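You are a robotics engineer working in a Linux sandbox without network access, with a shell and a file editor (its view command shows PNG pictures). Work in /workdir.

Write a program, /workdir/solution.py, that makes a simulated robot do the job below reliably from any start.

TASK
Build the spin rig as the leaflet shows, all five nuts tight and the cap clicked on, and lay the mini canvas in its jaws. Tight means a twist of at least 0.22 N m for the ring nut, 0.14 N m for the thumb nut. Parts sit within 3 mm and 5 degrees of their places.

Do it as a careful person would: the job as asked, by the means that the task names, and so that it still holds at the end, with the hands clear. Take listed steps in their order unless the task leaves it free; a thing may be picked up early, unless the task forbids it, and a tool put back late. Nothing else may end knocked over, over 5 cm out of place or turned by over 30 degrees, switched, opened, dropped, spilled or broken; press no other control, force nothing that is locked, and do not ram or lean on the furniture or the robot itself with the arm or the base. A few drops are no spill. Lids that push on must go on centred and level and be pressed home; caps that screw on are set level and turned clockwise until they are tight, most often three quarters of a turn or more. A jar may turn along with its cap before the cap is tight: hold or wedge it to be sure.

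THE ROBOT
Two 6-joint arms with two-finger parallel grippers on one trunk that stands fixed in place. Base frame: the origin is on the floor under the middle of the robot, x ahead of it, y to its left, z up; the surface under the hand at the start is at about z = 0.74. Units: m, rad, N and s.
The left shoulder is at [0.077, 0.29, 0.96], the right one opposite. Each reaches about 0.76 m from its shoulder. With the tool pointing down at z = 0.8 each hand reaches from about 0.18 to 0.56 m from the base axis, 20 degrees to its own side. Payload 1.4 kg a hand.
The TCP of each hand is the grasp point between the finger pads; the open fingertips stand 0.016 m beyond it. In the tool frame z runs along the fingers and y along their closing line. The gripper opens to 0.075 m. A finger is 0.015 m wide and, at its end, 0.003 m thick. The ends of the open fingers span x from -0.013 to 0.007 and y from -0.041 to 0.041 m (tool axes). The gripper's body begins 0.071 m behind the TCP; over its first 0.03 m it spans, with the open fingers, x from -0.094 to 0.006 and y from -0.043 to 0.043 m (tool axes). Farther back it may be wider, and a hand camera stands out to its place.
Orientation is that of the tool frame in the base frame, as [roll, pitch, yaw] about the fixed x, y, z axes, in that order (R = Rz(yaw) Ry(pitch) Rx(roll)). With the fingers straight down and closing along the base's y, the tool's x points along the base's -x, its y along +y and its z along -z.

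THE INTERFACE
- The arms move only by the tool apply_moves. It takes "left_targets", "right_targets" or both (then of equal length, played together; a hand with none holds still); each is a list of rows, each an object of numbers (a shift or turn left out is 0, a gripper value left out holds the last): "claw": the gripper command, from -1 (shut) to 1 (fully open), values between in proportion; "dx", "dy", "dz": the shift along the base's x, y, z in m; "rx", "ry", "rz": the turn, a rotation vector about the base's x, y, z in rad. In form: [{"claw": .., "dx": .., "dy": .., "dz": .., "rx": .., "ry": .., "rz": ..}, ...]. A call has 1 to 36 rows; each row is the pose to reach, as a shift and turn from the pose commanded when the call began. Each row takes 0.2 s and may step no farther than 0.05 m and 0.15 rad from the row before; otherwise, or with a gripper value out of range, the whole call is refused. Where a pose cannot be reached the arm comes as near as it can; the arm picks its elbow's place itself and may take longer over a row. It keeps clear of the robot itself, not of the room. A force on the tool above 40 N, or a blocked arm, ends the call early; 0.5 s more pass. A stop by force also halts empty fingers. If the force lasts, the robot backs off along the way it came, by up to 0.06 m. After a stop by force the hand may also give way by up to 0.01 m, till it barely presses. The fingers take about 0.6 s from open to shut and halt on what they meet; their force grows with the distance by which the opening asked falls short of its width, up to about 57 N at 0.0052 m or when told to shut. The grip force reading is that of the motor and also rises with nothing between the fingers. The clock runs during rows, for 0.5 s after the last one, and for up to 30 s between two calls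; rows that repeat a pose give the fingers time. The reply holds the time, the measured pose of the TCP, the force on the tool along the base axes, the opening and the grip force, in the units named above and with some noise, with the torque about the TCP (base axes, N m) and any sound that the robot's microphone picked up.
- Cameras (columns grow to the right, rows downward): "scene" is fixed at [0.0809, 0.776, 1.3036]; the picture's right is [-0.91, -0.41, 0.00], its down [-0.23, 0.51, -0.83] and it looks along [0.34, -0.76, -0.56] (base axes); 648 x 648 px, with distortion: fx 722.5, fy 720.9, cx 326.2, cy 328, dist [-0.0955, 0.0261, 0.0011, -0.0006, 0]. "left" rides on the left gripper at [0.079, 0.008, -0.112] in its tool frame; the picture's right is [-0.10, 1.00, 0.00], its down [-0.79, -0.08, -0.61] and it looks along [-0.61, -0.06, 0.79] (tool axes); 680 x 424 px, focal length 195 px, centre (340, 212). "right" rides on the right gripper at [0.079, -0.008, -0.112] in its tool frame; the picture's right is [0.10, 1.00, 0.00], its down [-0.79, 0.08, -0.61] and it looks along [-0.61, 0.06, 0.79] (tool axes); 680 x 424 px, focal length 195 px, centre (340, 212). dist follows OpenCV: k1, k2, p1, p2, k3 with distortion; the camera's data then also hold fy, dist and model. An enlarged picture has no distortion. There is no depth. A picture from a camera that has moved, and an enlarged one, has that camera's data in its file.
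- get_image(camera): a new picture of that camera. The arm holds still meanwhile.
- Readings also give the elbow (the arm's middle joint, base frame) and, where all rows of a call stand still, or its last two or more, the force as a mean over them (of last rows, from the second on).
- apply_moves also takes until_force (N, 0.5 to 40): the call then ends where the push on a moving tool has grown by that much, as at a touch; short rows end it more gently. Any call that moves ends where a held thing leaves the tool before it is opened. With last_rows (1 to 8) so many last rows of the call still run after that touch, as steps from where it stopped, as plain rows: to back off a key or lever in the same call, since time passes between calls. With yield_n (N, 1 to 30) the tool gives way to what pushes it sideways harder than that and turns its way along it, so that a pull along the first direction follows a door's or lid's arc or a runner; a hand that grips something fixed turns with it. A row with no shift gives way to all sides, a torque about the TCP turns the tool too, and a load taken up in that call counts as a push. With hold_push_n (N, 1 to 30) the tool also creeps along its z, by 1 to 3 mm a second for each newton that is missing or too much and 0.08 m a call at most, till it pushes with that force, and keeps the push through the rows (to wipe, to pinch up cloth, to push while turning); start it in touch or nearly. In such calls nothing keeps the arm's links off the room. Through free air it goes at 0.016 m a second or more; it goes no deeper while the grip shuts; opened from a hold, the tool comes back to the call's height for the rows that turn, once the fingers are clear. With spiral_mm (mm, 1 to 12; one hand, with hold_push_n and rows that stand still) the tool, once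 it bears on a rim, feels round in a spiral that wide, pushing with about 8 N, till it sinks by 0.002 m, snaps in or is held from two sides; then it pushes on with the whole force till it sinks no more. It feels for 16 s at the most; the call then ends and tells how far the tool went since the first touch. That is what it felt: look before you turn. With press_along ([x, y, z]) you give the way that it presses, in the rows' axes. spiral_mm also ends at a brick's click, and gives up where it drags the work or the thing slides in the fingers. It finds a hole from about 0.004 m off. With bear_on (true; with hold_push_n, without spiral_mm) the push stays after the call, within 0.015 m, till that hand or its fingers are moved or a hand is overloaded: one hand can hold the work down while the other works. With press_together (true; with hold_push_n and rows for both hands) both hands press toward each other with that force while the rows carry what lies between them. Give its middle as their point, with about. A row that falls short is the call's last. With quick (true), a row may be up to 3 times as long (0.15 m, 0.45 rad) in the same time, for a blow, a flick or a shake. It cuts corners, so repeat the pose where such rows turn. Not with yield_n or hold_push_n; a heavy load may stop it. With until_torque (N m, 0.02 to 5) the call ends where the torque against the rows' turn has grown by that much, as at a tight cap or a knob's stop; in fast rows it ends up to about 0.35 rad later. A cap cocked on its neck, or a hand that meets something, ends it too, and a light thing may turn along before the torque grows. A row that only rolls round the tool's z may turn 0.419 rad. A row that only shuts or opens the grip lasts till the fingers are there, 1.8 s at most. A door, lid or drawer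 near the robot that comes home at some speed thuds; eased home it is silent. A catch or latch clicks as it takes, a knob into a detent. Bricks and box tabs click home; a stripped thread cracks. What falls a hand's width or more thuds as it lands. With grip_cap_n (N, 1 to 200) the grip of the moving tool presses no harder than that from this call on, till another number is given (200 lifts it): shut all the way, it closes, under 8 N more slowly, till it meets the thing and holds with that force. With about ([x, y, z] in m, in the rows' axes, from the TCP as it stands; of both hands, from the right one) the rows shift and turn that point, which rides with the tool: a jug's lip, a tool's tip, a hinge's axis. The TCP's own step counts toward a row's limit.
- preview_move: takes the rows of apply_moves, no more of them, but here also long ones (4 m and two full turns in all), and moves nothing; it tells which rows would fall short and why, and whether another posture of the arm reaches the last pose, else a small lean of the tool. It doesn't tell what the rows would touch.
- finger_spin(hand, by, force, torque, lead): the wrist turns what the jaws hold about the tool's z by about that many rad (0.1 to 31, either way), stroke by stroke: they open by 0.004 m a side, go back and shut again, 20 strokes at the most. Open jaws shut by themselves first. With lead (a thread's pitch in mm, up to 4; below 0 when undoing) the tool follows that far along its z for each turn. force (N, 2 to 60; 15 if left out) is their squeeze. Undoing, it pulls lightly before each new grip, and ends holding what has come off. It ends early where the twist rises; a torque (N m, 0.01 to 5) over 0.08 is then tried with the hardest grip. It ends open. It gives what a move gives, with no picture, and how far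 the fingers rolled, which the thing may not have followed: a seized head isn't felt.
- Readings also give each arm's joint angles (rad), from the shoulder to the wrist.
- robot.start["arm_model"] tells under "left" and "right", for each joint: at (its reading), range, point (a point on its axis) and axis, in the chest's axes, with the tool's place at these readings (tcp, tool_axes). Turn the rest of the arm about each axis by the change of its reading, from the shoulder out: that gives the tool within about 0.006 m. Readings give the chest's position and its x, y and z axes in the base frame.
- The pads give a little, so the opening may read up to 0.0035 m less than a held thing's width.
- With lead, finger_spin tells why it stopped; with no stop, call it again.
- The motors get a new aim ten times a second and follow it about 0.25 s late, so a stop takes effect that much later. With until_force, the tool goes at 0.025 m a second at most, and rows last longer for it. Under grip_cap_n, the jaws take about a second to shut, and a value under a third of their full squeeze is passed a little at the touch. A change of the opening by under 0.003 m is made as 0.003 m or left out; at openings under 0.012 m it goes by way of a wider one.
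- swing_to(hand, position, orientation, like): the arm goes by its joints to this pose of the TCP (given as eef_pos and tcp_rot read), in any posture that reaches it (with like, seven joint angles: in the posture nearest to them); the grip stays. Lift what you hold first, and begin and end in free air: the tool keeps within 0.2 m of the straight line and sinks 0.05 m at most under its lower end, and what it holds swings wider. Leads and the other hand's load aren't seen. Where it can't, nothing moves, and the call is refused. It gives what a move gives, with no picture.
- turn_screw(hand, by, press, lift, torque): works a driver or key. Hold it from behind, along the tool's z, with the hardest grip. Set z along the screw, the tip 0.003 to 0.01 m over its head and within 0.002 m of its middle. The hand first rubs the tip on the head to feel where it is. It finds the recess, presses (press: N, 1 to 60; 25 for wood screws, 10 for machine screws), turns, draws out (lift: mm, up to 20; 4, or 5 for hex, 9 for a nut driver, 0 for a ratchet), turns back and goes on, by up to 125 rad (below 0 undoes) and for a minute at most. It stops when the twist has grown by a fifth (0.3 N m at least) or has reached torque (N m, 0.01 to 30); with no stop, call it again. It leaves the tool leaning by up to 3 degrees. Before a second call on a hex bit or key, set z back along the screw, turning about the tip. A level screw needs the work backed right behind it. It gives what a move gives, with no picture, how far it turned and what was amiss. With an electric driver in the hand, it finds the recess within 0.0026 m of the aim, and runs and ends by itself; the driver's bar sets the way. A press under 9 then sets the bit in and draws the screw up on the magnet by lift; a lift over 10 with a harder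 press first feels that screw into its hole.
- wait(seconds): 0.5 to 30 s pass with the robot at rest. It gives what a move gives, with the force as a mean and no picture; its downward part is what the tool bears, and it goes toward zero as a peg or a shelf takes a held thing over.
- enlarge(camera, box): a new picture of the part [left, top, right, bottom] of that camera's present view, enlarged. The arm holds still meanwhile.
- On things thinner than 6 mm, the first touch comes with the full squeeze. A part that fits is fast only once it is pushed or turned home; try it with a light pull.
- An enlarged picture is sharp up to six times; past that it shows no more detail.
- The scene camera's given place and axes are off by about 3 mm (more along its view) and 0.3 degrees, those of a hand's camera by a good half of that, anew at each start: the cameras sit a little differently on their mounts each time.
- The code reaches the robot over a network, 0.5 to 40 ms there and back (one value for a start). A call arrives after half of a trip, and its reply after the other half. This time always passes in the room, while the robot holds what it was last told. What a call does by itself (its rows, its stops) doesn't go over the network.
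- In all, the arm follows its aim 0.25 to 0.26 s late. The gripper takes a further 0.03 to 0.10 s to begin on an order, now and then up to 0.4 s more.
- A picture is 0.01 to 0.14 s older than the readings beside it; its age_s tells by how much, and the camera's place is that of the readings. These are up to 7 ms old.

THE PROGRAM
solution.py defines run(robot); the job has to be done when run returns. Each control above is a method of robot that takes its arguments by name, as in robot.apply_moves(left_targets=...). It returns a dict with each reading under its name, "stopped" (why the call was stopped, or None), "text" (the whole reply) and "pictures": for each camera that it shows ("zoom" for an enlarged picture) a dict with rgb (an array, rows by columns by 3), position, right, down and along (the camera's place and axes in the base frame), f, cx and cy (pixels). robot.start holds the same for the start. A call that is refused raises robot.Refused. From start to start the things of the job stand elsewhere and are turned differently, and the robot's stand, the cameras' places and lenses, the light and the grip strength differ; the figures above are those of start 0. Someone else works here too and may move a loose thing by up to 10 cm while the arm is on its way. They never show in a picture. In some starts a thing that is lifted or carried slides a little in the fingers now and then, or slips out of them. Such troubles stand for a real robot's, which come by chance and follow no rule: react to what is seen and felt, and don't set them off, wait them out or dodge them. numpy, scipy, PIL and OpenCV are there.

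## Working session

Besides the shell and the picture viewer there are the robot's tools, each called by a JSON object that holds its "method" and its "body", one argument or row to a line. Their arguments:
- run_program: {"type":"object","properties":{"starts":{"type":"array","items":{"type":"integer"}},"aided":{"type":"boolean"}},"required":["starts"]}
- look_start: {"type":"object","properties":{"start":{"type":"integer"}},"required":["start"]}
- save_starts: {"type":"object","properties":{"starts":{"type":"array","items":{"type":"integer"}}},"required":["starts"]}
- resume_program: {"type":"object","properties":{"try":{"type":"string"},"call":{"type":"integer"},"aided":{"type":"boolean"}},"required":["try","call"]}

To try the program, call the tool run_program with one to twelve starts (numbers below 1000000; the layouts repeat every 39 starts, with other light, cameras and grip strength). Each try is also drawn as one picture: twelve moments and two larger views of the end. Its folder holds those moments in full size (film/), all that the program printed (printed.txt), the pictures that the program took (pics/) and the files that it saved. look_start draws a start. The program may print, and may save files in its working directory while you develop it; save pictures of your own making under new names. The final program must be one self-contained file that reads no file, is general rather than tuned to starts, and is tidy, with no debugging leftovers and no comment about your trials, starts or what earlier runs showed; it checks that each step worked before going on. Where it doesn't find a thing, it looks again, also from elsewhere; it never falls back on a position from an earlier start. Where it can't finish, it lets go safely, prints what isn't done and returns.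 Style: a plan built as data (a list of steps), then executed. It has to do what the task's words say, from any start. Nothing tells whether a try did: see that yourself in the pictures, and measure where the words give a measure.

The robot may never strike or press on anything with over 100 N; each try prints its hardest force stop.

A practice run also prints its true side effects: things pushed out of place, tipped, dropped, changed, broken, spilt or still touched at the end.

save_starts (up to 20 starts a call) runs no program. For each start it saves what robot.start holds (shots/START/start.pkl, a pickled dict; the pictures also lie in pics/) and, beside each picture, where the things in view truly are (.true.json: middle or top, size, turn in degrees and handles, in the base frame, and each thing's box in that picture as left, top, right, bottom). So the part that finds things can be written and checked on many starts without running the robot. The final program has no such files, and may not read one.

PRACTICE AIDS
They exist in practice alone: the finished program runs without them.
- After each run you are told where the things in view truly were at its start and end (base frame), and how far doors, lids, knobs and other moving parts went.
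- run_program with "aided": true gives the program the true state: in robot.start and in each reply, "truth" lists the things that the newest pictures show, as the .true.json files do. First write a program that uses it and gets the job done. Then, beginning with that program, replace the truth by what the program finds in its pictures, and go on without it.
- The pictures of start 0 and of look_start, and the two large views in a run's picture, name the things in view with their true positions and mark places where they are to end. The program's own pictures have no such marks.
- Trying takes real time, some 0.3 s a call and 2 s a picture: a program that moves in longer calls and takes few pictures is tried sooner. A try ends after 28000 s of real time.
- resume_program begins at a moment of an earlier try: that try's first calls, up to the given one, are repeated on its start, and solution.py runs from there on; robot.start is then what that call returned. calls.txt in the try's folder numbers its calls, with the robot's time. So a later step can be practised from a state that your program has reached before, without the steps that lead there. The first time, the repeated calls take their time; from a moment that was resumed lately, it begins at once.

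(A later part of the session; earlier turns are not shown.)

```bash
cd /workdir; cat src/a_head.py src/d_robot.py src/e_belief.py src/f_arm.py
```

```text
"""Builds the spin rig of the leaflet with two arms and lays the mini canvas in its jaws."""
import itertools
from collections import namedtuple
from contextlib import contextmanager, suppress
from functools import cached_property, lru_cache

import cv2
import numpy as np
from scipy.linalg import block_diag
from scipy.optimize import linear_sum_assignment
from scipy.spatial import ConvexHull
from scipy.spatial.transform import Rotation

MM = 1e-3
DEG = np.pi / 180
TABLE_Z = 0.74
UP = np.array([0.0, 0.0, 1.0])


class Trouble(Exception):
    """Something did not work; the step may be tried again."""


class NoRoom(Trouble):
    """No way was found that keeps the usual distance from everything."""


class Dropped(Trouble):
    """A thing has slipped out of the fingers."""


# ---------------------------------------------------------------- rigid motions

def turn(vector):
    return cv2.Rodrigues(np.asarray(vector, float))[0]


def turn_vector(matrix):
    return Rotation.from_matrix(matrix).as_rotvec()


def pose(position=(0, 0, 0), rotation=None):
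    out = np.eye(4)
    out[:3, 3] = position
    if rotation is not None:
        out[:3, :3] = rotation
    return out


def upright(x, y, z=TABLE_Z, yaw=0.0):
    return pose((x, y, z), turn((0, 0, yaw)))


def inverse(frame):
    return pose(-frame[:3, :3].T @ frame[:3, 3], frame[:3, :3].T)


def carry(frame, points):
    return np.asarray(points, float) @ frame[:3, :3].T + frame[:3, 3]


def nudged(frame, step):
    """The frame shifted by step[:3] and turned about its own origin by step[3:], in its parent's axes."""
    return pose(frame[:3, 3] + step[:3], turn(step[3:6]) @ frame[:3, :3])


def shifted(frame, shift):
    return pose(frame[:3, 3] + shift, frame[:3, :3])


def gap(goal, frame):
    """The step that nudges frame onto goal."""
    return np.r_[goal[:3, 3] - frame[:3, 3], turn_vector(goal[:3, :3] @ frame[:3, :3].T)]


def length(vector):
    return float(np.linalg.norm(vector))


def unit(vector):
    return np.asarray(vector, float) / max(length(vector), 1e-12)


def wrap(angle, period=2 * np.pi):
    return (angle + period / 2) % period - period / 2


def yaw_of(frame):
    return float(np.arctan2(frame[1, 0] - frame[0, 1], frame[0, 0] + frame[1, 1]))


def angle_between(a, b):
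    return float(np.arctan2(length(np.cross(a, b)), np.dot(a, b)))


def doubts(sideways, height, tilt, yaw):
    """Standard deviations of a pose, given in mm and degrees."""
    return np.array([sideways * MM, sideways * MM, height * MM, tilt * DEG, tilt * DEG, yaw * DEG])
# ---------------------------------------------------------------- the robot's build

SHOULDERS = {'left': np.array([0.06, 0.3, 0.96]), 'right': np.array([0.06, -0.3, 0.96])}
SHOULDER_OUT, UPPER_ARM, FOREARM, WRIST, ELBOW_BEND = 0.02, 0.264, 0.25224, 0.074, 0.24013
TOOL_POINT = np.array([0.044, 0.0, 0.1663])
JOINT_LOW = np.array([-2.4, -1.536, 0.42, -1.536, -1.536, -2.059])
JOINT_HIGH = np.array([2.4, 2.059, 3.054, 1.536, 1.536, 2.059])
JOINT_AXES = (2, 1, 1, 1, 0, 2)
LINK_LOADS = ((1, 12.0, UPPER_ARM / 2), (2, 10.0, FOREARM / 2), (3, 6.0, 0.04), (5, 10.0, 0.06))
FULL_OPENING = 0.075
FINGERTIP = np.array([(-5, 0, 16), (5.5, 0, 16)]) * MM


def link_frames(side, joints):
    """The frames of the six links and of the tool, for one posture or many."""
    joints = np.asarray(joints, float)
    angles = joints + (0, 0, -ELBOW_BEND, ELBOW_BEND, 0, 0)
    places = (SHOULDERS[side], (SHOULDER_OUT, 0, 0), (0, 0, UPPER_ARM), (0, 0, FOREARM), (0, 0, WRIST), (0, 0, 0))
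    frame, frames = np.eye(4), []
    for i, (axis, place) in enumerate(zip(JOINT_AXES, places)):
        step = np.tile(pose(place), joints.shape[:-1] + (1, 1))
        a, b = (axis + 1) % 3, (axis + 2) % 3
        step[..., a, a] = step[..., b, b] = np.cos(angles[..., i])
        step[..., b, a] = np.sin(angles[..., i])
        step[..., a, b] = -step[..., b, a]
        frame = frame @ step
        frames.append(frame)
    return np.stack(frames + [frame @ pose(TOOL_POINT)], axis=-3)


def tool_frame(side, joints):
    return link_frames(side, joints)[..., 6, :, :]


def solve_joints(side, tool):
    """The joint angles for one tool pose or many; the elbow's is out of range where the arm is too short."""
    wrist = tool[..., :3, 3] - tool[..., :3, :3] @ TOOL_POINT - SHOULDERS[side]
    swing = np.arctan2(wrist[..., 1], wrist[..., 0])
    cos, sin = np.cos(swing)[..., None], np.sin(swing)[..., None]
    outward, sideways = cos * tool[..., 0, :3] + sin * tool[..., 1, :3], cos * tool[..., 1, :3] - sin * tool[..., 0, :3]
    pitch = np.arctan2(outward[..., 2], tool[..., 2, 2]) % (2 * np.pi)
    out = np.hypot(wrist[..., 0], wrist[..., 1]) - SHOULDER_OUT - WRIST * np.sin(pitch)
    up = wrist[..., 2] - WRIST * np.cos(pitch)
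    bend = np.arccos(np.clip((out ** 2 + up ** 2 - UPPER_ARM ** 2 - FOREARM ** 2) / (2 * UPPER_ARM * FOREARM), -1, 1))
    shoulder = np.arctan2(out, up) - np.arctan2(FOREARM * np.sin(bend), UPPER_ARM + FOREARM * np.cos(bend))
    return np.stack([swing, shoulder, bend + ELBOW_BEND, pitch - shoulder - bend - ELBOW_BEND,
                     -np.arcsin(np.clip(sideways[..., 2], -1, 1)), np.arctan2(sideways[..., 0], sideways[..., 1])], axis=-1)


def gravity_torques(frames):
    """Roughly what each joint bears, in N m."""
    torques = np.zeros(frames.shape[:-3] + (6,))
    for link, weight, along in LINK_LOADS:
        middle = frames[..., link, :3, 3] + along * frames[..., link, :3, 2]
        for joint in range(1, link + 1):
            moment = np.cross(middle - frames[..., joint, :3, 3], -weight * UP)
            torques[..., joint] += np.sum(moment * frames[..., joint, :3, JOINT_AXES[joint]], axis=-1)
    return torques


def hand_pose(position, heading, tilt=0.0):
    """The tool with its camera looking toward heading, and its fingers leaning that way by tilt from straight down."""
    return pose(position, turn((0, 0, heading)) @ turn((0, np.pi - tilt, 0)))


def finger_shape(sign):
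    """One finger in tool axes, its pad at y = 0."""
    levels = ((16, -5, 5.5, 3), (-11, -25, 6.5, 8.5), (-55, -60, 7.5, 27))
    shape = Shape()
    for pair in zip(levels, levels[1:]):
        shape.hull([(x, sign * y, z) for z, x0, x1, thick in pair for x in (x0, x1) for y in (0, thick)])
    for a, b in (((-4.8, 0, 16), (-34.8, 0, -24)), ((5.5, 0, 15.6), (-4.8, 0, 16)),
                 ((5.5, 2.8, 15.9), (5.5, 7.9, -10.8)), ((5.5, 7.9, -10.8), (5.5, 13.3, -21.5))):
        shape.line(np.multiply(a, (1, sign, 1)), np.multiply(b, (1, sign, 1)))
    return shape


FINGERS = {sign: finger_shape(sign) for sign in (-1, 1)}
FINGER_ROOTS = {sign: Shape().block(-95, 8, 0, sign * 28, -71, -55) for sign in (-1, 1)}
PALM = Shape().block(-92, 2, -50, 50, -95, -58).drum(31, -200, -95, -44).block(-100, -70, -16, 16, -132, -95)
CAMERA_STALK = Shape().block(-15, 70, -14, 14, -133, -113).block(68, 106, -22, 22, -142, -103)
ARM_LINKS = {1: Shape().block(-38, 38, -42, 42, 20, 300),
             2: Shape().hull([(x, y, z) for z, x0 in ((-40, -95), (285, -38)) for x in (x0, 38) for y in (-42, 42)]),
             3: Shape().block(-82, 36, -36, 36, -35, 108)}
PLATFORM = Shape().block(-75, 167, -437, 437, 788, 855).drum(45, 855, 1500)
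PEDESTALS = Shape().drum(68, 855, 1060, 60, 300).drum(68, 855, 1060, 60, -300)
# ---------------------------------------------------------------- what is known of where things are

def moved_about(slopes, origin, point):
    """Slopes of a rigid motion about origin, restated about point."""
    return np.vstack([slopes[:3] + np.cross(slopes[3:].T, point - origin).T, slopes[3:]])


class Belief:
    """The joint uncertainty of all that is estimated: the errors of both arms and the poses of all bodies."""

    def __init__(self):
        self.cov = np.zeros((0, 0))
        self.members = []

    def enrol(self, member, sigma):
        member.slot = np.arange(len(self.cov), len(self.cov) + len(sigma))
        self.cov = block_diag(self.cov, np.diag(np.square(sigma)))
        self.members.append(member)

    def fade(self, slot, keep, sigma):
        """Keeps this share of what is known of some numbers and adds fresh doubt."""
        self.cov[slot] *= keep
        self.cov[:, slot] *= keep
        self.cov[slot, slot] += np.square(sigma)

    def slopes(self, camera, body):
        """How the body's pose before the camera depends on all estimated numbers."""
        point, back = body.frame()[:3, 3], camera.frame()[:3, :3].T
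        slopes = body.slopes(point) - camera.slopes(point)
        return np.vstack([back @ slopes[:3], back @ slopes[3:]])

    def absorb(self, slopes, cov, information, pull):
        """Takes in a measurement of quantities with these slopes and this expected scatter."""
        gain = np.linalg.solve((np.eye(len(cov)) + information @ cov).T, slopes @ self.cov).T
        change = gain @ pull
        self.cov -= gain @ information @ slopes @ self.cov
        self.cov = (self.cov + self.cov.T) / 2
        for member in self.members:
            member.correct(change[member.slot])


class Body:
    """Something with an uncertain pose on its parent: another body, an arm, or None for the room."""

    def __init__(self, belief, shape, parent, local, sigma):
        self.belief, self.shape, self.parent, self.local = belief, shape, parent, local
        belief.enrol(self, sigma)

    def frame(self):
        return self.local if self.parent is None else self.parent.frame() @ self.local

    def put(self, parent, frame, sigma):
        """Starts afresh from this pose in the room, riding on parent."""
        self.parent, self.local = parent, frame if parent is None else inverse(parent.frame()) @ frame
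        self.belief.fade(self.slot, 0, sigma)

    def doubt(self, sigma):
        self.belief.fade(self.slot, 1, sigma)

    def slopes(self, point):
        if self.parent is None:
            slopes, axes = np.zeros((6, len(self.belief.cov))), np.eye(3)
        else:
            slopes, axes = self.parent.slopes(point), self.parent.frame()[:3, :3]
        slopes[:, self.slot] += moved_about(block_diag(axes, axes), self.frame()[:3, 3], point)
        return slopes

    def correct(self, change):
        self.local = nudged(self.local, change)


class Gauge:
    """The share by which all things of one shape look farther off than they are, because their outline looks smaller."""

    def __init__(self, belief, shape):
        self.share = 0.0
        belief.enrol(self, [0.2 * MM / shape.ball[1]])

    def correct(self, change):
        self.share += change[0]
# ---------------------------------------------------------------- one arm

OFFSET, SAG, PLAY, WOBBLE = (slice(6 * i, 6 * i + 6) for i in range(4))
FOOT_SHIFT, TOOL_SHIFT = slice(24, 27), slice(27, 30)
WOBBLE_SIGMA = np.array([1.5, 2.0, 2.0, 3.0, 3.0, 3.0]) * 1e-3
ARM_SIGMA = np.r_[0.015, 0.02, 0.025, 0.05, 0.05, 0.06, 0, 0.002, 0.004, 0.015, 0.015, 0, [0.0012] * 6,
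                  WOBBLE_SIGMA, [2 * MM] * 3, [2 * MM] * 3]
HALF_PLAY = 0.002
LAG_TERMS = np.array([[0, 0, 5.8, 0], [-1.5, -0.3, 3.5, 2], [-2, 0, 5.5, 1.9], [0, -3, 10, 4], [0, -22, 6.7, 32], [0, 0, 10.5, 0]]) * 1e-3
LAG_SIGMA = np.array([[2, 0, 2, 0], [3, 0.4, 3, 0.4], [3, 0.7, 3, 0.6], [3, 8, 3, 8], [2, 10, 2, 10], [2, 0, 3, 0]]) * 1e-3
LAG_SCATTER = np.array([2.5, 4.5, 6.5, 5, 3, 3.5]) * 1e-3
STILL = 0.0012
STIFFNESS = np.array([80.0, 80.0, 80.0, 10.0, 10.0, 10.0])
ROW_SHIFT, ROW_TURN, MOST_ROWS = 0.047, 0.14, 36
ROW_KEYS = ('dx', 'dy', 'dz', 'rx', 'ry', 'rz')


class Friction:
    """Learns how far each motor trails its aim, by the way it runs and the load it bears."""

    def __init__(self):
        self.terms, self.cov = LAG_TERMS.copy(), np.array([np.diag(sigma ** 2) for sigma in LAG_SIGMA])

    @staticmethod
    def causes(load, way):
        return np.stack(np.broadcast_arrays(1.0, load, way, way * np.abs(load)), axis=-1)

    def lag(self, load, way):
        return np.sum(self.causes(load, way) * self.terms, axis=-1)

    def learn(self, load, way, lag, moved):
        surprise = np.clip(lag - self.lag(load, way), -2.5 * LAG_SCATTER, 2.5 * LAG_SCATTER)
        for joint in np.flatnonzero(moved | (way * surprise > LAG_SCATTER)):
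            causes, cov = self.causes(load, way)[joint], self.cov[joint] + np.diag([0.0005, 0, 0.0005, 0]) ** 2
            gain = cov @ causes / (causes @ cov @ causes + LAG_SCATTER[joint] ** 2)
            self.terms[joint] += gain * surprise[joint]
            self.cov[joint] = cov - np.outer(gain, causes @ cov)


class Arm:
    """Moves one arm, knows how its links stand against the readings, and makes up for friction and play."""

    def __init__(self, robot, side, belief):
        self.robot, self.side, self.belief = robot, side, belief
        self.errors = np.zeros(len(ARM_SIGMA))
        self.errors[PLAY] = HALF_PLAY * np.array([1, 0.3, 0.3, 1, 1, 1])
        self.friction = Friction()
        self.last_way = np.zeros(6)
        self.motors = self.motors_in(robot.start)
        self.command, self.claw, self.partner = None, 1.0, None
        self.grasp, self.held, self.heard, self.caution = None, None, '', 1.0
        belief.enrol(self, ARM_SIGMA)
        self.fingers = {sign: Body(belief, FINGERS[sign], self, np.eye(4), np.zeros(6)) for sign in FINGERS}
        self.read(robot.start)
        picture = robot.start['pictures'][side]
        axes = Rotation.from_matrix(np.column_stack([picture['right'], picture['down'], picture['along']]))
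        mount = inverse(tool_frame(side, self.motors)) @ pose(picture['position'], axes.as_matrix())
        self.camera = Body(belief, None, self, mount, doubts(2, 2, 0.2, 0.2))
        self.lens = View.of(picture)

    def motors_in(self, reply):
        rotation = Rotation.from_euler('xyz', reply[self.side + '_tcp_rot']).as_matrix()
        return solve_joints(self.side, pose(reply[self.side + '_eef_pos'], rotation))

    def read(self, reply):
        motors = self.motors_in(reply)
        travel = motors - self.motors
        self.take_stance(motors, np.clip(self.last_way + travel * (np.abs(travel) > 0.0006) / HALF_PLAY, -1, 1),
                         reply[self.side + '_opening'])
        self.force, self.torque = np.array(reply[self.side + '_ft_force']), np.array(reply[self.side + '_torque'])

    def stance(self):
        return self.motors, self.last_way, self.opening

    def take_stance(self, motors, last_way, opening):
        """Notes where the motors stand; the farther they have gone, the less is known of the links' wobble."""
        keep = np.exp(-np.abs(motors - self.motors).max() / 0.8)
        self.errors[WOBBLE] *= keep
        self.belief.fade(self.slot[WOBBLE], keep, np.sqrt((1 - keep ** 2) * WOBBLE_SIGMA ** 2 + 0.0005 ** 2))
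        self.motors, self.last_way, self.opening, self.known = motors, last_way, opening, None
        for sign, finger in self.fingers.items():
            finger.local = pose((0, sign * opening / 2, 0))

    def in_range(self, joints, margin=0.04):
        return np.clip(joints, JOINT_LOW + self.errors[OFFSET] + margin, JOINT_HIGH + self.errors[OFFSET] - margin)

    def load(self, joints):
        return gravity_torques(link_frames(self.side, joints))

    def twist(self, joints):
        """How far the links stand from the motors' angles, play aside."""
        return self.errors[OFFSET] + self.errors[WOBBLE] + self.errors[SAG] * self.load(joints)

    def joints(self):
        if self.known is None:
            joints = self.motors + self.twist(self.motors) - self.errors[PLAY] * self.last_way
            self.known = joints, self.tool_at(joints)
        return self.known[0].copy()

    def frame(self):
        self.joints()
        return self.known[1]

    def tool_at(self, joints):
        return pose(self.errors[FOOT_SHIFT]) @ tool_frame(self.side, joints) @ pose(self.errors[TOOL_SHIFT])

    def joints_for(self, tool):
        return solve_joints(self.side, pose(-self.errors[FOOT_SHIFT]) @ tool @ pose(-self.errors[TOOL_SHIFT]))

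    def leeway(self, joints):
        """How far the nearest motor is from the end of its range."""
        motors = joints - self.errors[OFFSET]
        return np.minimum(motors - JOINT_LOW, JOINT_HIGH - motors).min(axis=-1)

    def slopes(self, point):
        frames = link_frames(self.side, self.joints())
        axes = np.array([frames[i, :3, axis] for i, axis in enumerate(JOINT_AXES)])
        by_joint = np.vstack([np.cross(axes, point - frames[:6, :3, 3]).T, axes.T])
        slopes = np.zeros((6, len(self.belief.cov)))
        slopes[:, self.slot] = np.hstack([by_joint, by_joint * gravity_torques(frames), -by_joint * self.last_way, by_joint,
                                          np.eye(6, 3), np.vstack([frames[6, :3, :3], np.zeros((3, 3))])])
        return slopes

    def correct(self, change):
        self.errors, self.known = self.errors + change, None

    def call(self, name, **arguments):
        """Any control of the robot that leaves this arm's commanded pose unknown."""
        self.command = None
        reply = getattr(self.robot, name)(**arguments)
        self.read(reply)
        self.heard += str(reply.get('heard', ''))
        return reply

    def anchor(self):
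        """Makes the pose in which the arm stands its commanded pose."""
        aim = tool_frame(self.side, np.clip(self.motors + self.friction.lag(self.load(self.motors), 0), JOINT_LOW + 0.004, JOINT_HIGH - 0.004))
        self.call('swing_to', hand=self.side, position=aim[:3, 3].tolist(),
                  orientation=Rotation.from_matrix(aim[:3, :3]).as_euler('xyz').tolist())
        self.command = aim

    def send(self, aims, **options):
        """Commands these tool poses, one a row. Tells whether all rows ran."""
        aims = list(aims)
        while aims:
            steps = [gap(aim, self.command) for aim in aims[:MOST_ROWS]]
            steps = list(itertools.takewhile(lambda step: length(step[3:]) < 2.9, steps))
            rows = [dict(zip(ROW_KEYS, step.tolist()), claw=self.claw) for step in steps]
            reply = self.call('apply_moves', **{self.side + '_targets': rows}, **options)
            if reply['stopped'] or 'out of reach' in reply['text']:
                self.partner.command = None
                return False
            self.command, aims = aims[len(rows) - 1], aims[len(rows):]
        return True

    def bend_for(self, force, point):
        """How far the motors must be aimed beyond their places to push with this force at a point."""
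        frames = link_frames(self.side, self.joints())
        return np.array([np.cross(frames[i, :3, axis], point - frames[i, :3, 3]) @ force for i, axis in enumerate(JOINT_AXES)]) / STIFFNESS

    def follow(self, path, rest=2, free=True, bend=np.zeros(6), **options):
        """Takes the links through these joint angles, one a row. Tells whether all rows ran."""
        if self.command is None:
            self.anchor()
        lean = np.atleast_2d(bend)[-1]
        at, way, before, places, ways = self.joints(), np.sign(lean) * (np.abs(lean) > STILL), self.motors, [], []
        for joints in path:
            moving = np.abs(joints - at) > STILL
            way = np.where(moving, np.sign(joints - at), way)
            at = np.where(moving | (way * (joints - at) > 0), joints, at)
            places.append(at)
            ways.append(way)
        places, ways, aims = np.array(places), np.array(ways), [solve_joints(self.side, self.command)]
        motors = places - self.twist(places) + self.errors[PLAY] * np.where(ways == 0, self.last_way, ways)
        for aim in np.clip(motors + bend + self.friction.lag(self.load(places), ways), JOINT_LOW + 0.004, JOINT_HIGH - 0.004):
            aims += list(self.rows_between(aims[-1], aim))
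        done = self.send(tool_frame(self.side, np.array(aims[1:] + aims[-1:] * rest)), **options)
        if done and len(path) > 3:
            self.last_way = np.where(np.abs(path[-1] - path[-4]) > 0.02, way, self.last_way)
            self.known = None
        if done and free and rest:
            self.friction.learn(self.load(at), way, aims[-1] - self.motors, way * (self.motors - before) > 0.004)
        return done

    def rows_between(self, start, end):
        """Joint angles from start to end in as few rows as the robot takes."""
        for count in itertools.count(1):
            joints = np.linspace(start, end, count + 1)
            tools = tool_frame(self.side, joints)
            steps = [gap(b, a) for a, b in zip(tools, tools[1:])]
            if all(length(step[:3]) < ROW_SHIFT and length(step[3:]) < ROW_TURN for step in steps):
                return joints[1:]

    def open_to(self, opening):
        self.claw = float(np.clip(2 * opening / FULL_OPENING - 1, -1, 1))
        self.work_fingers()

    def shut(self, force):
        self.claw = -1.0
        self.work_fingers(grip_cap_n=force)

    def work_fingers(self, **options):
        if self.command is None:
            self.anchor()
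        self.send([self.command], **options)

    def picture(self, box=None):
        reply = self.robot.get_image(camera=self.side) if box is None else self.robot.enlarge(camera=self.side, box=box)
        return View.of(next(iter(reply['pictures'].values())))
```

```bash
cd /workdir; cat src/g_parts.py src/h_world.py
```

```text
# ---------------------------------------------------------------- the kit

def ring_shape(outer, inner, height):
    return Shape().drum(outer, 0, height).circle(inner, height).circle(inner, 0)


def hub_shape():
    shape = Shape().drum(29, 0, 8).drum(10.6, 8, 38, rims='foot').drum(9, 38, 39.5, rims='top', sides=False).circle(7.2, 39.5)
    for x in (-23, 23):
        shape.drum(2.5, 8, 13.4, x)
    return shape


def bar_shape(notch_on_top):
    shape = Shape().box(-128, -15.4, -15, 15, 0, 10).box(15.4, 128, -15, 15, 0, 10)
    shape.box(-15.4, 15.4, -15, 15, *((0, 5) if notch_on_top else (5, 10))).circle(11.2, 5 if notch_on_top else 10)
    for sign in (-1, 1):
        shape.drum(3, 10, 26, sign * 113, rims='foot').circle(2, 27, sign * 113)
        shape.drum(2.5, 10, 14, sign * 92)
        if notch_on_top:
            shape.circle(3.1, 10, sign * 23)
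    return shape


def jaw_shape():
    shape = Shape().box(-31.5, -10, -11, 11, 0, 28).box(-10, 31.5, -11, 11, 0, 5.5)
    return shape.prism([(-17, 28), (-10, 28), (-10, 40), (-13.5, 40), (-17, 36)], -11, 11).circle(2.9, 5.5, -0.7).circle(3.55, 5.5, 20.2)


RIBS = np.array([-79.5, -26.5, 26.5, 79.5])


def board_shape():
    shape = Shape().box(-107.5, 107.5, -29, 29, 0, 4)
    for x in RIBS:
        shape.box(x - 3, x + 3, -23, 23, 4, 12)
    return shape


def stand_shape():
    shape = Shape().prism([(0, 0), (3, 0), (153, 259), (150, 260)], -210, 210).block(3, 170, -210, 210, 0, 3)
    return shape.hull([(x, y, z) for x, z in ((3, 0), (170, 0), (150, 255)) for y in (-170, 170)])


def lying(shape, roll=0.0, pitch=0.0, above=0.0):
    """The pose of a shape that is turned by these degrees and rests so many mm above the table, its middle over the origin."""
    rotation = turn((0, pitch * DEG, 0)) @ turn((roll * DEG, 0, 0))
    middle = rotation @ (0, 0, shape.ball[0][2])
    return pose((-middle[0], -middle[1], above * MM - (shape.skin(0.004) @ rotation[2]).min()), rotation)


class Kind:
    """A sort of thing. period is the turn after which it looks the same, 0 if it is round; usual and fallen tell how it may lie."""

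    def __init__(self, name, count, shape, colour, period=0.0, usual=((0, 0, 0),), fallen=()):
        self.name, self.count, self.shape, self.colour, self.period = name, count, shape, colour, period
        self.large = shape.ball[1] > 0.07
        self.usual, self.fallen = ([lying(shape, *way) for way in ways] for ways in (usual, fallen))

    def on_rib(self, frame):
        return len(self.usual) > 1 and abs(carry(frame, self.shape.ball[0])[2] - TABLE_Z - 0.014) < 0.006

    def doubts_at(self, frame, sideways):
        """How well the pose of a thing is known that was found lying so."""
        if self.on_rib(frame):
            return doubts(sideways, 1.5, 6, 20)
        if abs(frame[2, 2]) < 0.99:
            return doubts(sideways, 0.5, 2, 10)
        return doubts(sideways, 0.15, 0.1, 3 if self.large else 7)


HUB_SEAT = 46
ON_RIB = ((0, 0, 12), (0, 25, 4))
FLAT, ON_EDGE = (0, 0, 0), (90, 0, 0)
BASE = Kind('base', 1, Shape().drum(80, 0, 10).drum(18, 10, 29).circle(17, 30).drum(4, 30, 86)
            .drum(2.8, 86, 91, rims='top').circle(1.9, 92), 'dark')
WASHER = Kind('bearing washer', 2, ring_shape(16, 4.4, 5), 'grey', usual=ON_RIB, fallen=[FLAT])
CAGE = Kind('ball cage', 1, Shape().drum(16, 1, 5).circle(4.4, 5).circle(4.4, 1).drum(3, 0, 1, rims='none', sides=False), 'yellow', usual=ON_RIB, fallen=[FLAT])
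BUSH = Kind('bush', 1, ring_shape(7, 4.15, 38), 'bronze', fallen=[ON_EDGE])
SLEEVE = Kind('splash sleeve', 1, ring_shape(23, 18.5, 34), 'grey', fallen=[ON_EDGE])
HUB = Kind('hub', 1, hub_shape(), 'dark', np.pi, fallen=[(121.5, 0, 0)])
LOWER_BAR = Kind('lower bar', 1, bar_shape(True), 'blue', np.pi, fallen=[ON_EDGE])
UPPER_BAR = Kind('upper bar', 1, bar_shape(False), 'yellow', np.pi, fallen=[ON_EDGE])
WIDE_WASHER = Kind('wide washer', 1, ring_shape(20, 11, 4), 'grey', usual=ON_RIB, fallen=[FLAT])
RING_NUT = Kind('ring nut', 1, ring_shape(17.5, 11.05, 12), 'red', fallen=[ON_EDGE])
CAP = Kind('cap', 1, Shape().drum(9, 0, 11), 'dark', fallen=[ON_EDGE])
JAW = Kind('jaw', 4, jaw_shape(), 'grey', 2 * np.pi, fallen=[ON_EDGE, (-90, 0, 0), (0, -90, 0)])
THUMB_NUT = Kind('thumb nut', 4, ring_shape(9.3, 3.25, 11), 'yellow', fallen=[ON_EDGE])
CANVAS = Kind('canvas', 1, Shape().box(-75, 75, -75, 75, 0, 16), 'white', np.pi / 2, usual=[(0, 0, 47)], fallen=[FLAT])
BOARD = Kind('washer board', 1, board_shape(), 'any', np.pi)
STAND = Kind('leaflet stand', 1, stand_shape(), 'grey', 2 * np.pi)
RISER = Kind('drying block', 1, Shape().drum(50, 0, 60), 'any')
KIT = (CANVAS, BASE, LOWER_BAR, UPPER_BAR, HUB, JAW, SLEEVE, RING_NUT, WIDE_WASHER, CAGE, WASHER, BUSH, THUMB_NUT, CAP)
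BARS = (LOWER_BAR, UPPER_BAR)
REVERSIBLE = (WASHER, CAGE, BUSH, SLEEVE, WIDE_WASHER, RING_NUT, THUMB_NUT)
FURNITURE = (STAND, BOARD, RISER)
# ---------------------------------------------------------------- the scene as it is known

ROUNDS = ((1, 4), (1, 3), (0, 3), (0, 2), (0, 2))
SEEN, WELL_SEEN = 0.5, 0.75
FEW_POINTS = 30
Sighting = namedtuple('Sighting', 'terms slopes cov fit support count')


def shape_doubt(term):
    """How far a fit may be off because edges are blurred and the shape is not quite true, mostly along the line of sight."""
    along = np.r_[term.frame[:3, 3], 0, 0, 0] * (0.001 + 0.04 * MM / term.shape.ball[1])
    return np.diag(doubts(0.06, 0.06, 0.1, 0.1) ** 2) + np.outer(along, along)


class Thing(Body):
    def __init__(self, belief, kind):
        super().__init__(belief, kind.shape, None, np.eye(4), np.zeros(6))
        self.kind, self.known, self.fitted, self.tight = kind, False, kind is BASE, False

    def found(self, frame):
        """Takes it to lie about there, on the table or on what it came on."""
        self.put(None, frame, self.kind.doubts_at(frame, 5))
        self.known = True

    def lose(self):
        """Keeps where it was last seen as the place to search from."""
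        self.put(None, self.frame(), np.zeros(6))
        self.known, self.fitted, self.tight = False, self.kind is BASE, False

    def rides_on(self, carrier):
        return self.parent is carrier or (isinstance(self.parent, Thing) and self.parent.rides_on(carrier))

    @contextmanager
    def turned(self, angle):
        """For a while, supposes it turned about its own axis."""
        local, self.local = self.local, self.local @ upright(0, 0, 0, angle)
        yield
        self.local = local

    def middle(self):
        return carry(self.frame(), self.shape.ball[0])


class World:
    """Both arms and all things, and the means to check them against pictures."""

    def __init__(self, robot):
        self.robot, self.belief, self.rng = robot, Belief(), np.random.default_rng(0)
        self.arms = [Arm(robot, side, self.belief) for side in SHOULDERS]
        self.arms[0].partner, self.arms[1].partner = self.arms[::-1]
        self.things = [Thing(self.belief, kind) for kind in KIT + FURNITURE for _ in range(kind.count)]
        self.gauges = {kind.shape: Gauge(self.belief, kind.shape) for kind in KIT + FURNITURE}
        self.spared, self.base_slid = [], False

    @contextmanager
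    def sparing(self, shape, frame):
        """For a while, supposes this room to be taken."""
        self.spared.append((shape, frame, 0.0))
        yield
        self.spared.pop()

    def all(self, kind):
        return [thing for thing in self.things if thing.kind is kind]

    def one(self, kind):
        return self.all(kind)[0]

    def rotor(self):
        hub = self.one(HUB)
        return [thing for thing in self.things if thing.fitted and (thing is hub or thing.rides_on(hub))]

    def loosen_rotor(self, yaw, tilt=0.2):
        """Allows for the hub having turned and rocked by about so many degrees, with all that is on it."""
        if self.one(HUB).fitted:
            self.one(HUB).doubt(doubts(0.3 * tilt, 0.2 * tilt, tilt, yaw))
        if self.one(UPPER_BAR).fitted:
            self.one(UPPER_BAR).doubt(doubts(0.03, 0, 0.02, 0.2))

    def settle_rotor(self):
        """Takes the rotor to stand level on its bearing, as it does when no hand bears on it."""
        hub, base = self.one(HUB), self.one(BASE)
        if hub.fitted:
            hub.put(base, base.frame() @ upright(0, 0, HUB_SEAT * MM, yaw_of(hub.local)), doubts(0.4, 0.2, 0.4, 3))

    def robot_solids(self, arm):
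        """The shapes of an arm but for its camera, with their poses."""
        frames, tool = link_frames(arm.side, arm.joints()), arm.frame()
        solids = [(shape, frames[link]) for link, shape in ARM_LINKS.items()] + [(PALM, tool)]
        return solids + [(shapes[sign], finger.frame()) for sign, finger in arm.fingers.items()
                         for shapes in (FINGERS, FINGER_ROOTS)]

    def blockers(self, arm, but=()):
        """All that may hide something from this arm's camera, but for the bodies named."""
        other, back = arm.partner, inverse(arm.camera.frame())
        own = [body.shape for body in but if body.parent is arm]
        solids = [(shape, frame, 1.0 * MM) for shape, frame in self.robot_solids(arm)[2:] if shape not in own]
        solids += [(shape, frame, 6 * MM) for shape, frame in self.robot_solids(other) + [(CAMERA_STALK, other.frame()), (PLATFORM, np.eye(4))]]
        solids += [(thing.shape, thing.frame(), -0.2 * MM if thing.kind in (BOARD, RISER, BASE) else 0.3 * MM)
                   for thing in self.things if thing.known and thing not in but]
        return [(shape, back @ frame, margin) for shape, frame, margin in solids]

    def sight(self, arm, views, bodies, rounds=ROUNDS, draws=700):
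        """Fits bodies to pictures that this arm has just taken, without yet believing the outcome."""
        back, blockers = inverse(arm.camera.frame()), self.blockers(arm, bodies)
        terms, slopes = [], []
        for body in bodies:
            frame, slope = back @ body.frame(), self.belief.slopes(arm.camera, body)
            if body.shape in self.gauges:
                slope[:3, self.gauges[body.shape].slot] = frame[:3, 3:]
                frame[:3, 3] *= 1 + self.gauges[body.shape].share
            near = [item for item in blockers if may_cover(body.shape, frame, *item[:2])]
            terms += [Term(view, body.shape, frame, near) for view in views]
            slopes += [slope] * len(views)
        slopes = np.vstack(slopes)
        cov = slopes @ self.belief.cov @ slopes.T + block_diag(*[
            np.tile(shape_doubt(term), (len(views), len(views))) for term in terms[::len(views)]])
        fit = fit_edges(terms, cov, rounds, search_all(terms, cov, len(views), self.rng, draws) if draws else None)
        counts = fit.counts.reshape(len(bodies), -1).sum(axis=1)
        support = (fit.support * fit.counts).reshape(len(bodies), -1).sum(axis=1) / np.maximum(counts, 1)
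        return Sighting(terms, slopes, cov, fit, dict(zip(bodies, support)), dict(zip(bodies, counts)))

    def believe(self, sighting, least=SEEN, but=()):
        """Takes in the fits of those bodies that were well seen, and tells which these are."""
        seen = [body for body, support in sighting.support.items() if support > least and sighting.count[body] >= 12 and body not in but]
        sound = np.repeat([body in seen for body in sighting.support], len(sighting.terms) // len(sighting.support))
        self.belief.absorb(sighting.slopes, sighting.cov, block_diag(*sighting.fit.information * sound[:, None, None]),
                           (sighting.fit.pull * sound[:, None]).ravel())
        return seen

    def doubtful(self, sighting, things):
        """Those of the things that were in sight but did not fit well."""
        return [thing for thing in things if sighting.count[thing] >= FEW_POINTS and sighting.support[thing] < WELL_SEEN]

    def refit(self, arm, view, thing, frames, sigma):
        """Fits a thing afresh from each of some poses, the likeliest first, and believes the best. Tells how well that fits."""
        trials = []
        for frame in frames:
            thing.put(thing.parent, frame, sigma)
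            sighting = self.sight(arm, [view], [thing])
            support = sighting.support[thing] * min(sighting.count[thing] / FEW_POINTS, 1)
            trials.append((support + 0.1 * (not trials), support, frame, sighting))
            if support > 0.9:
                break
        _, support, frame, sighting = max(trials, key=lambda trial: trial[0])
        thing.put(thing.parent, frame, sigma)
        self.believe(sighting)
        LOG('  REFIT', thing.kind.name, np.round([trial[1] for trial in trials], 2).tolist(), gap(thing.frame(), frames[0]) * ([1000] * 3 + [57.3] * 3))
        return support
```

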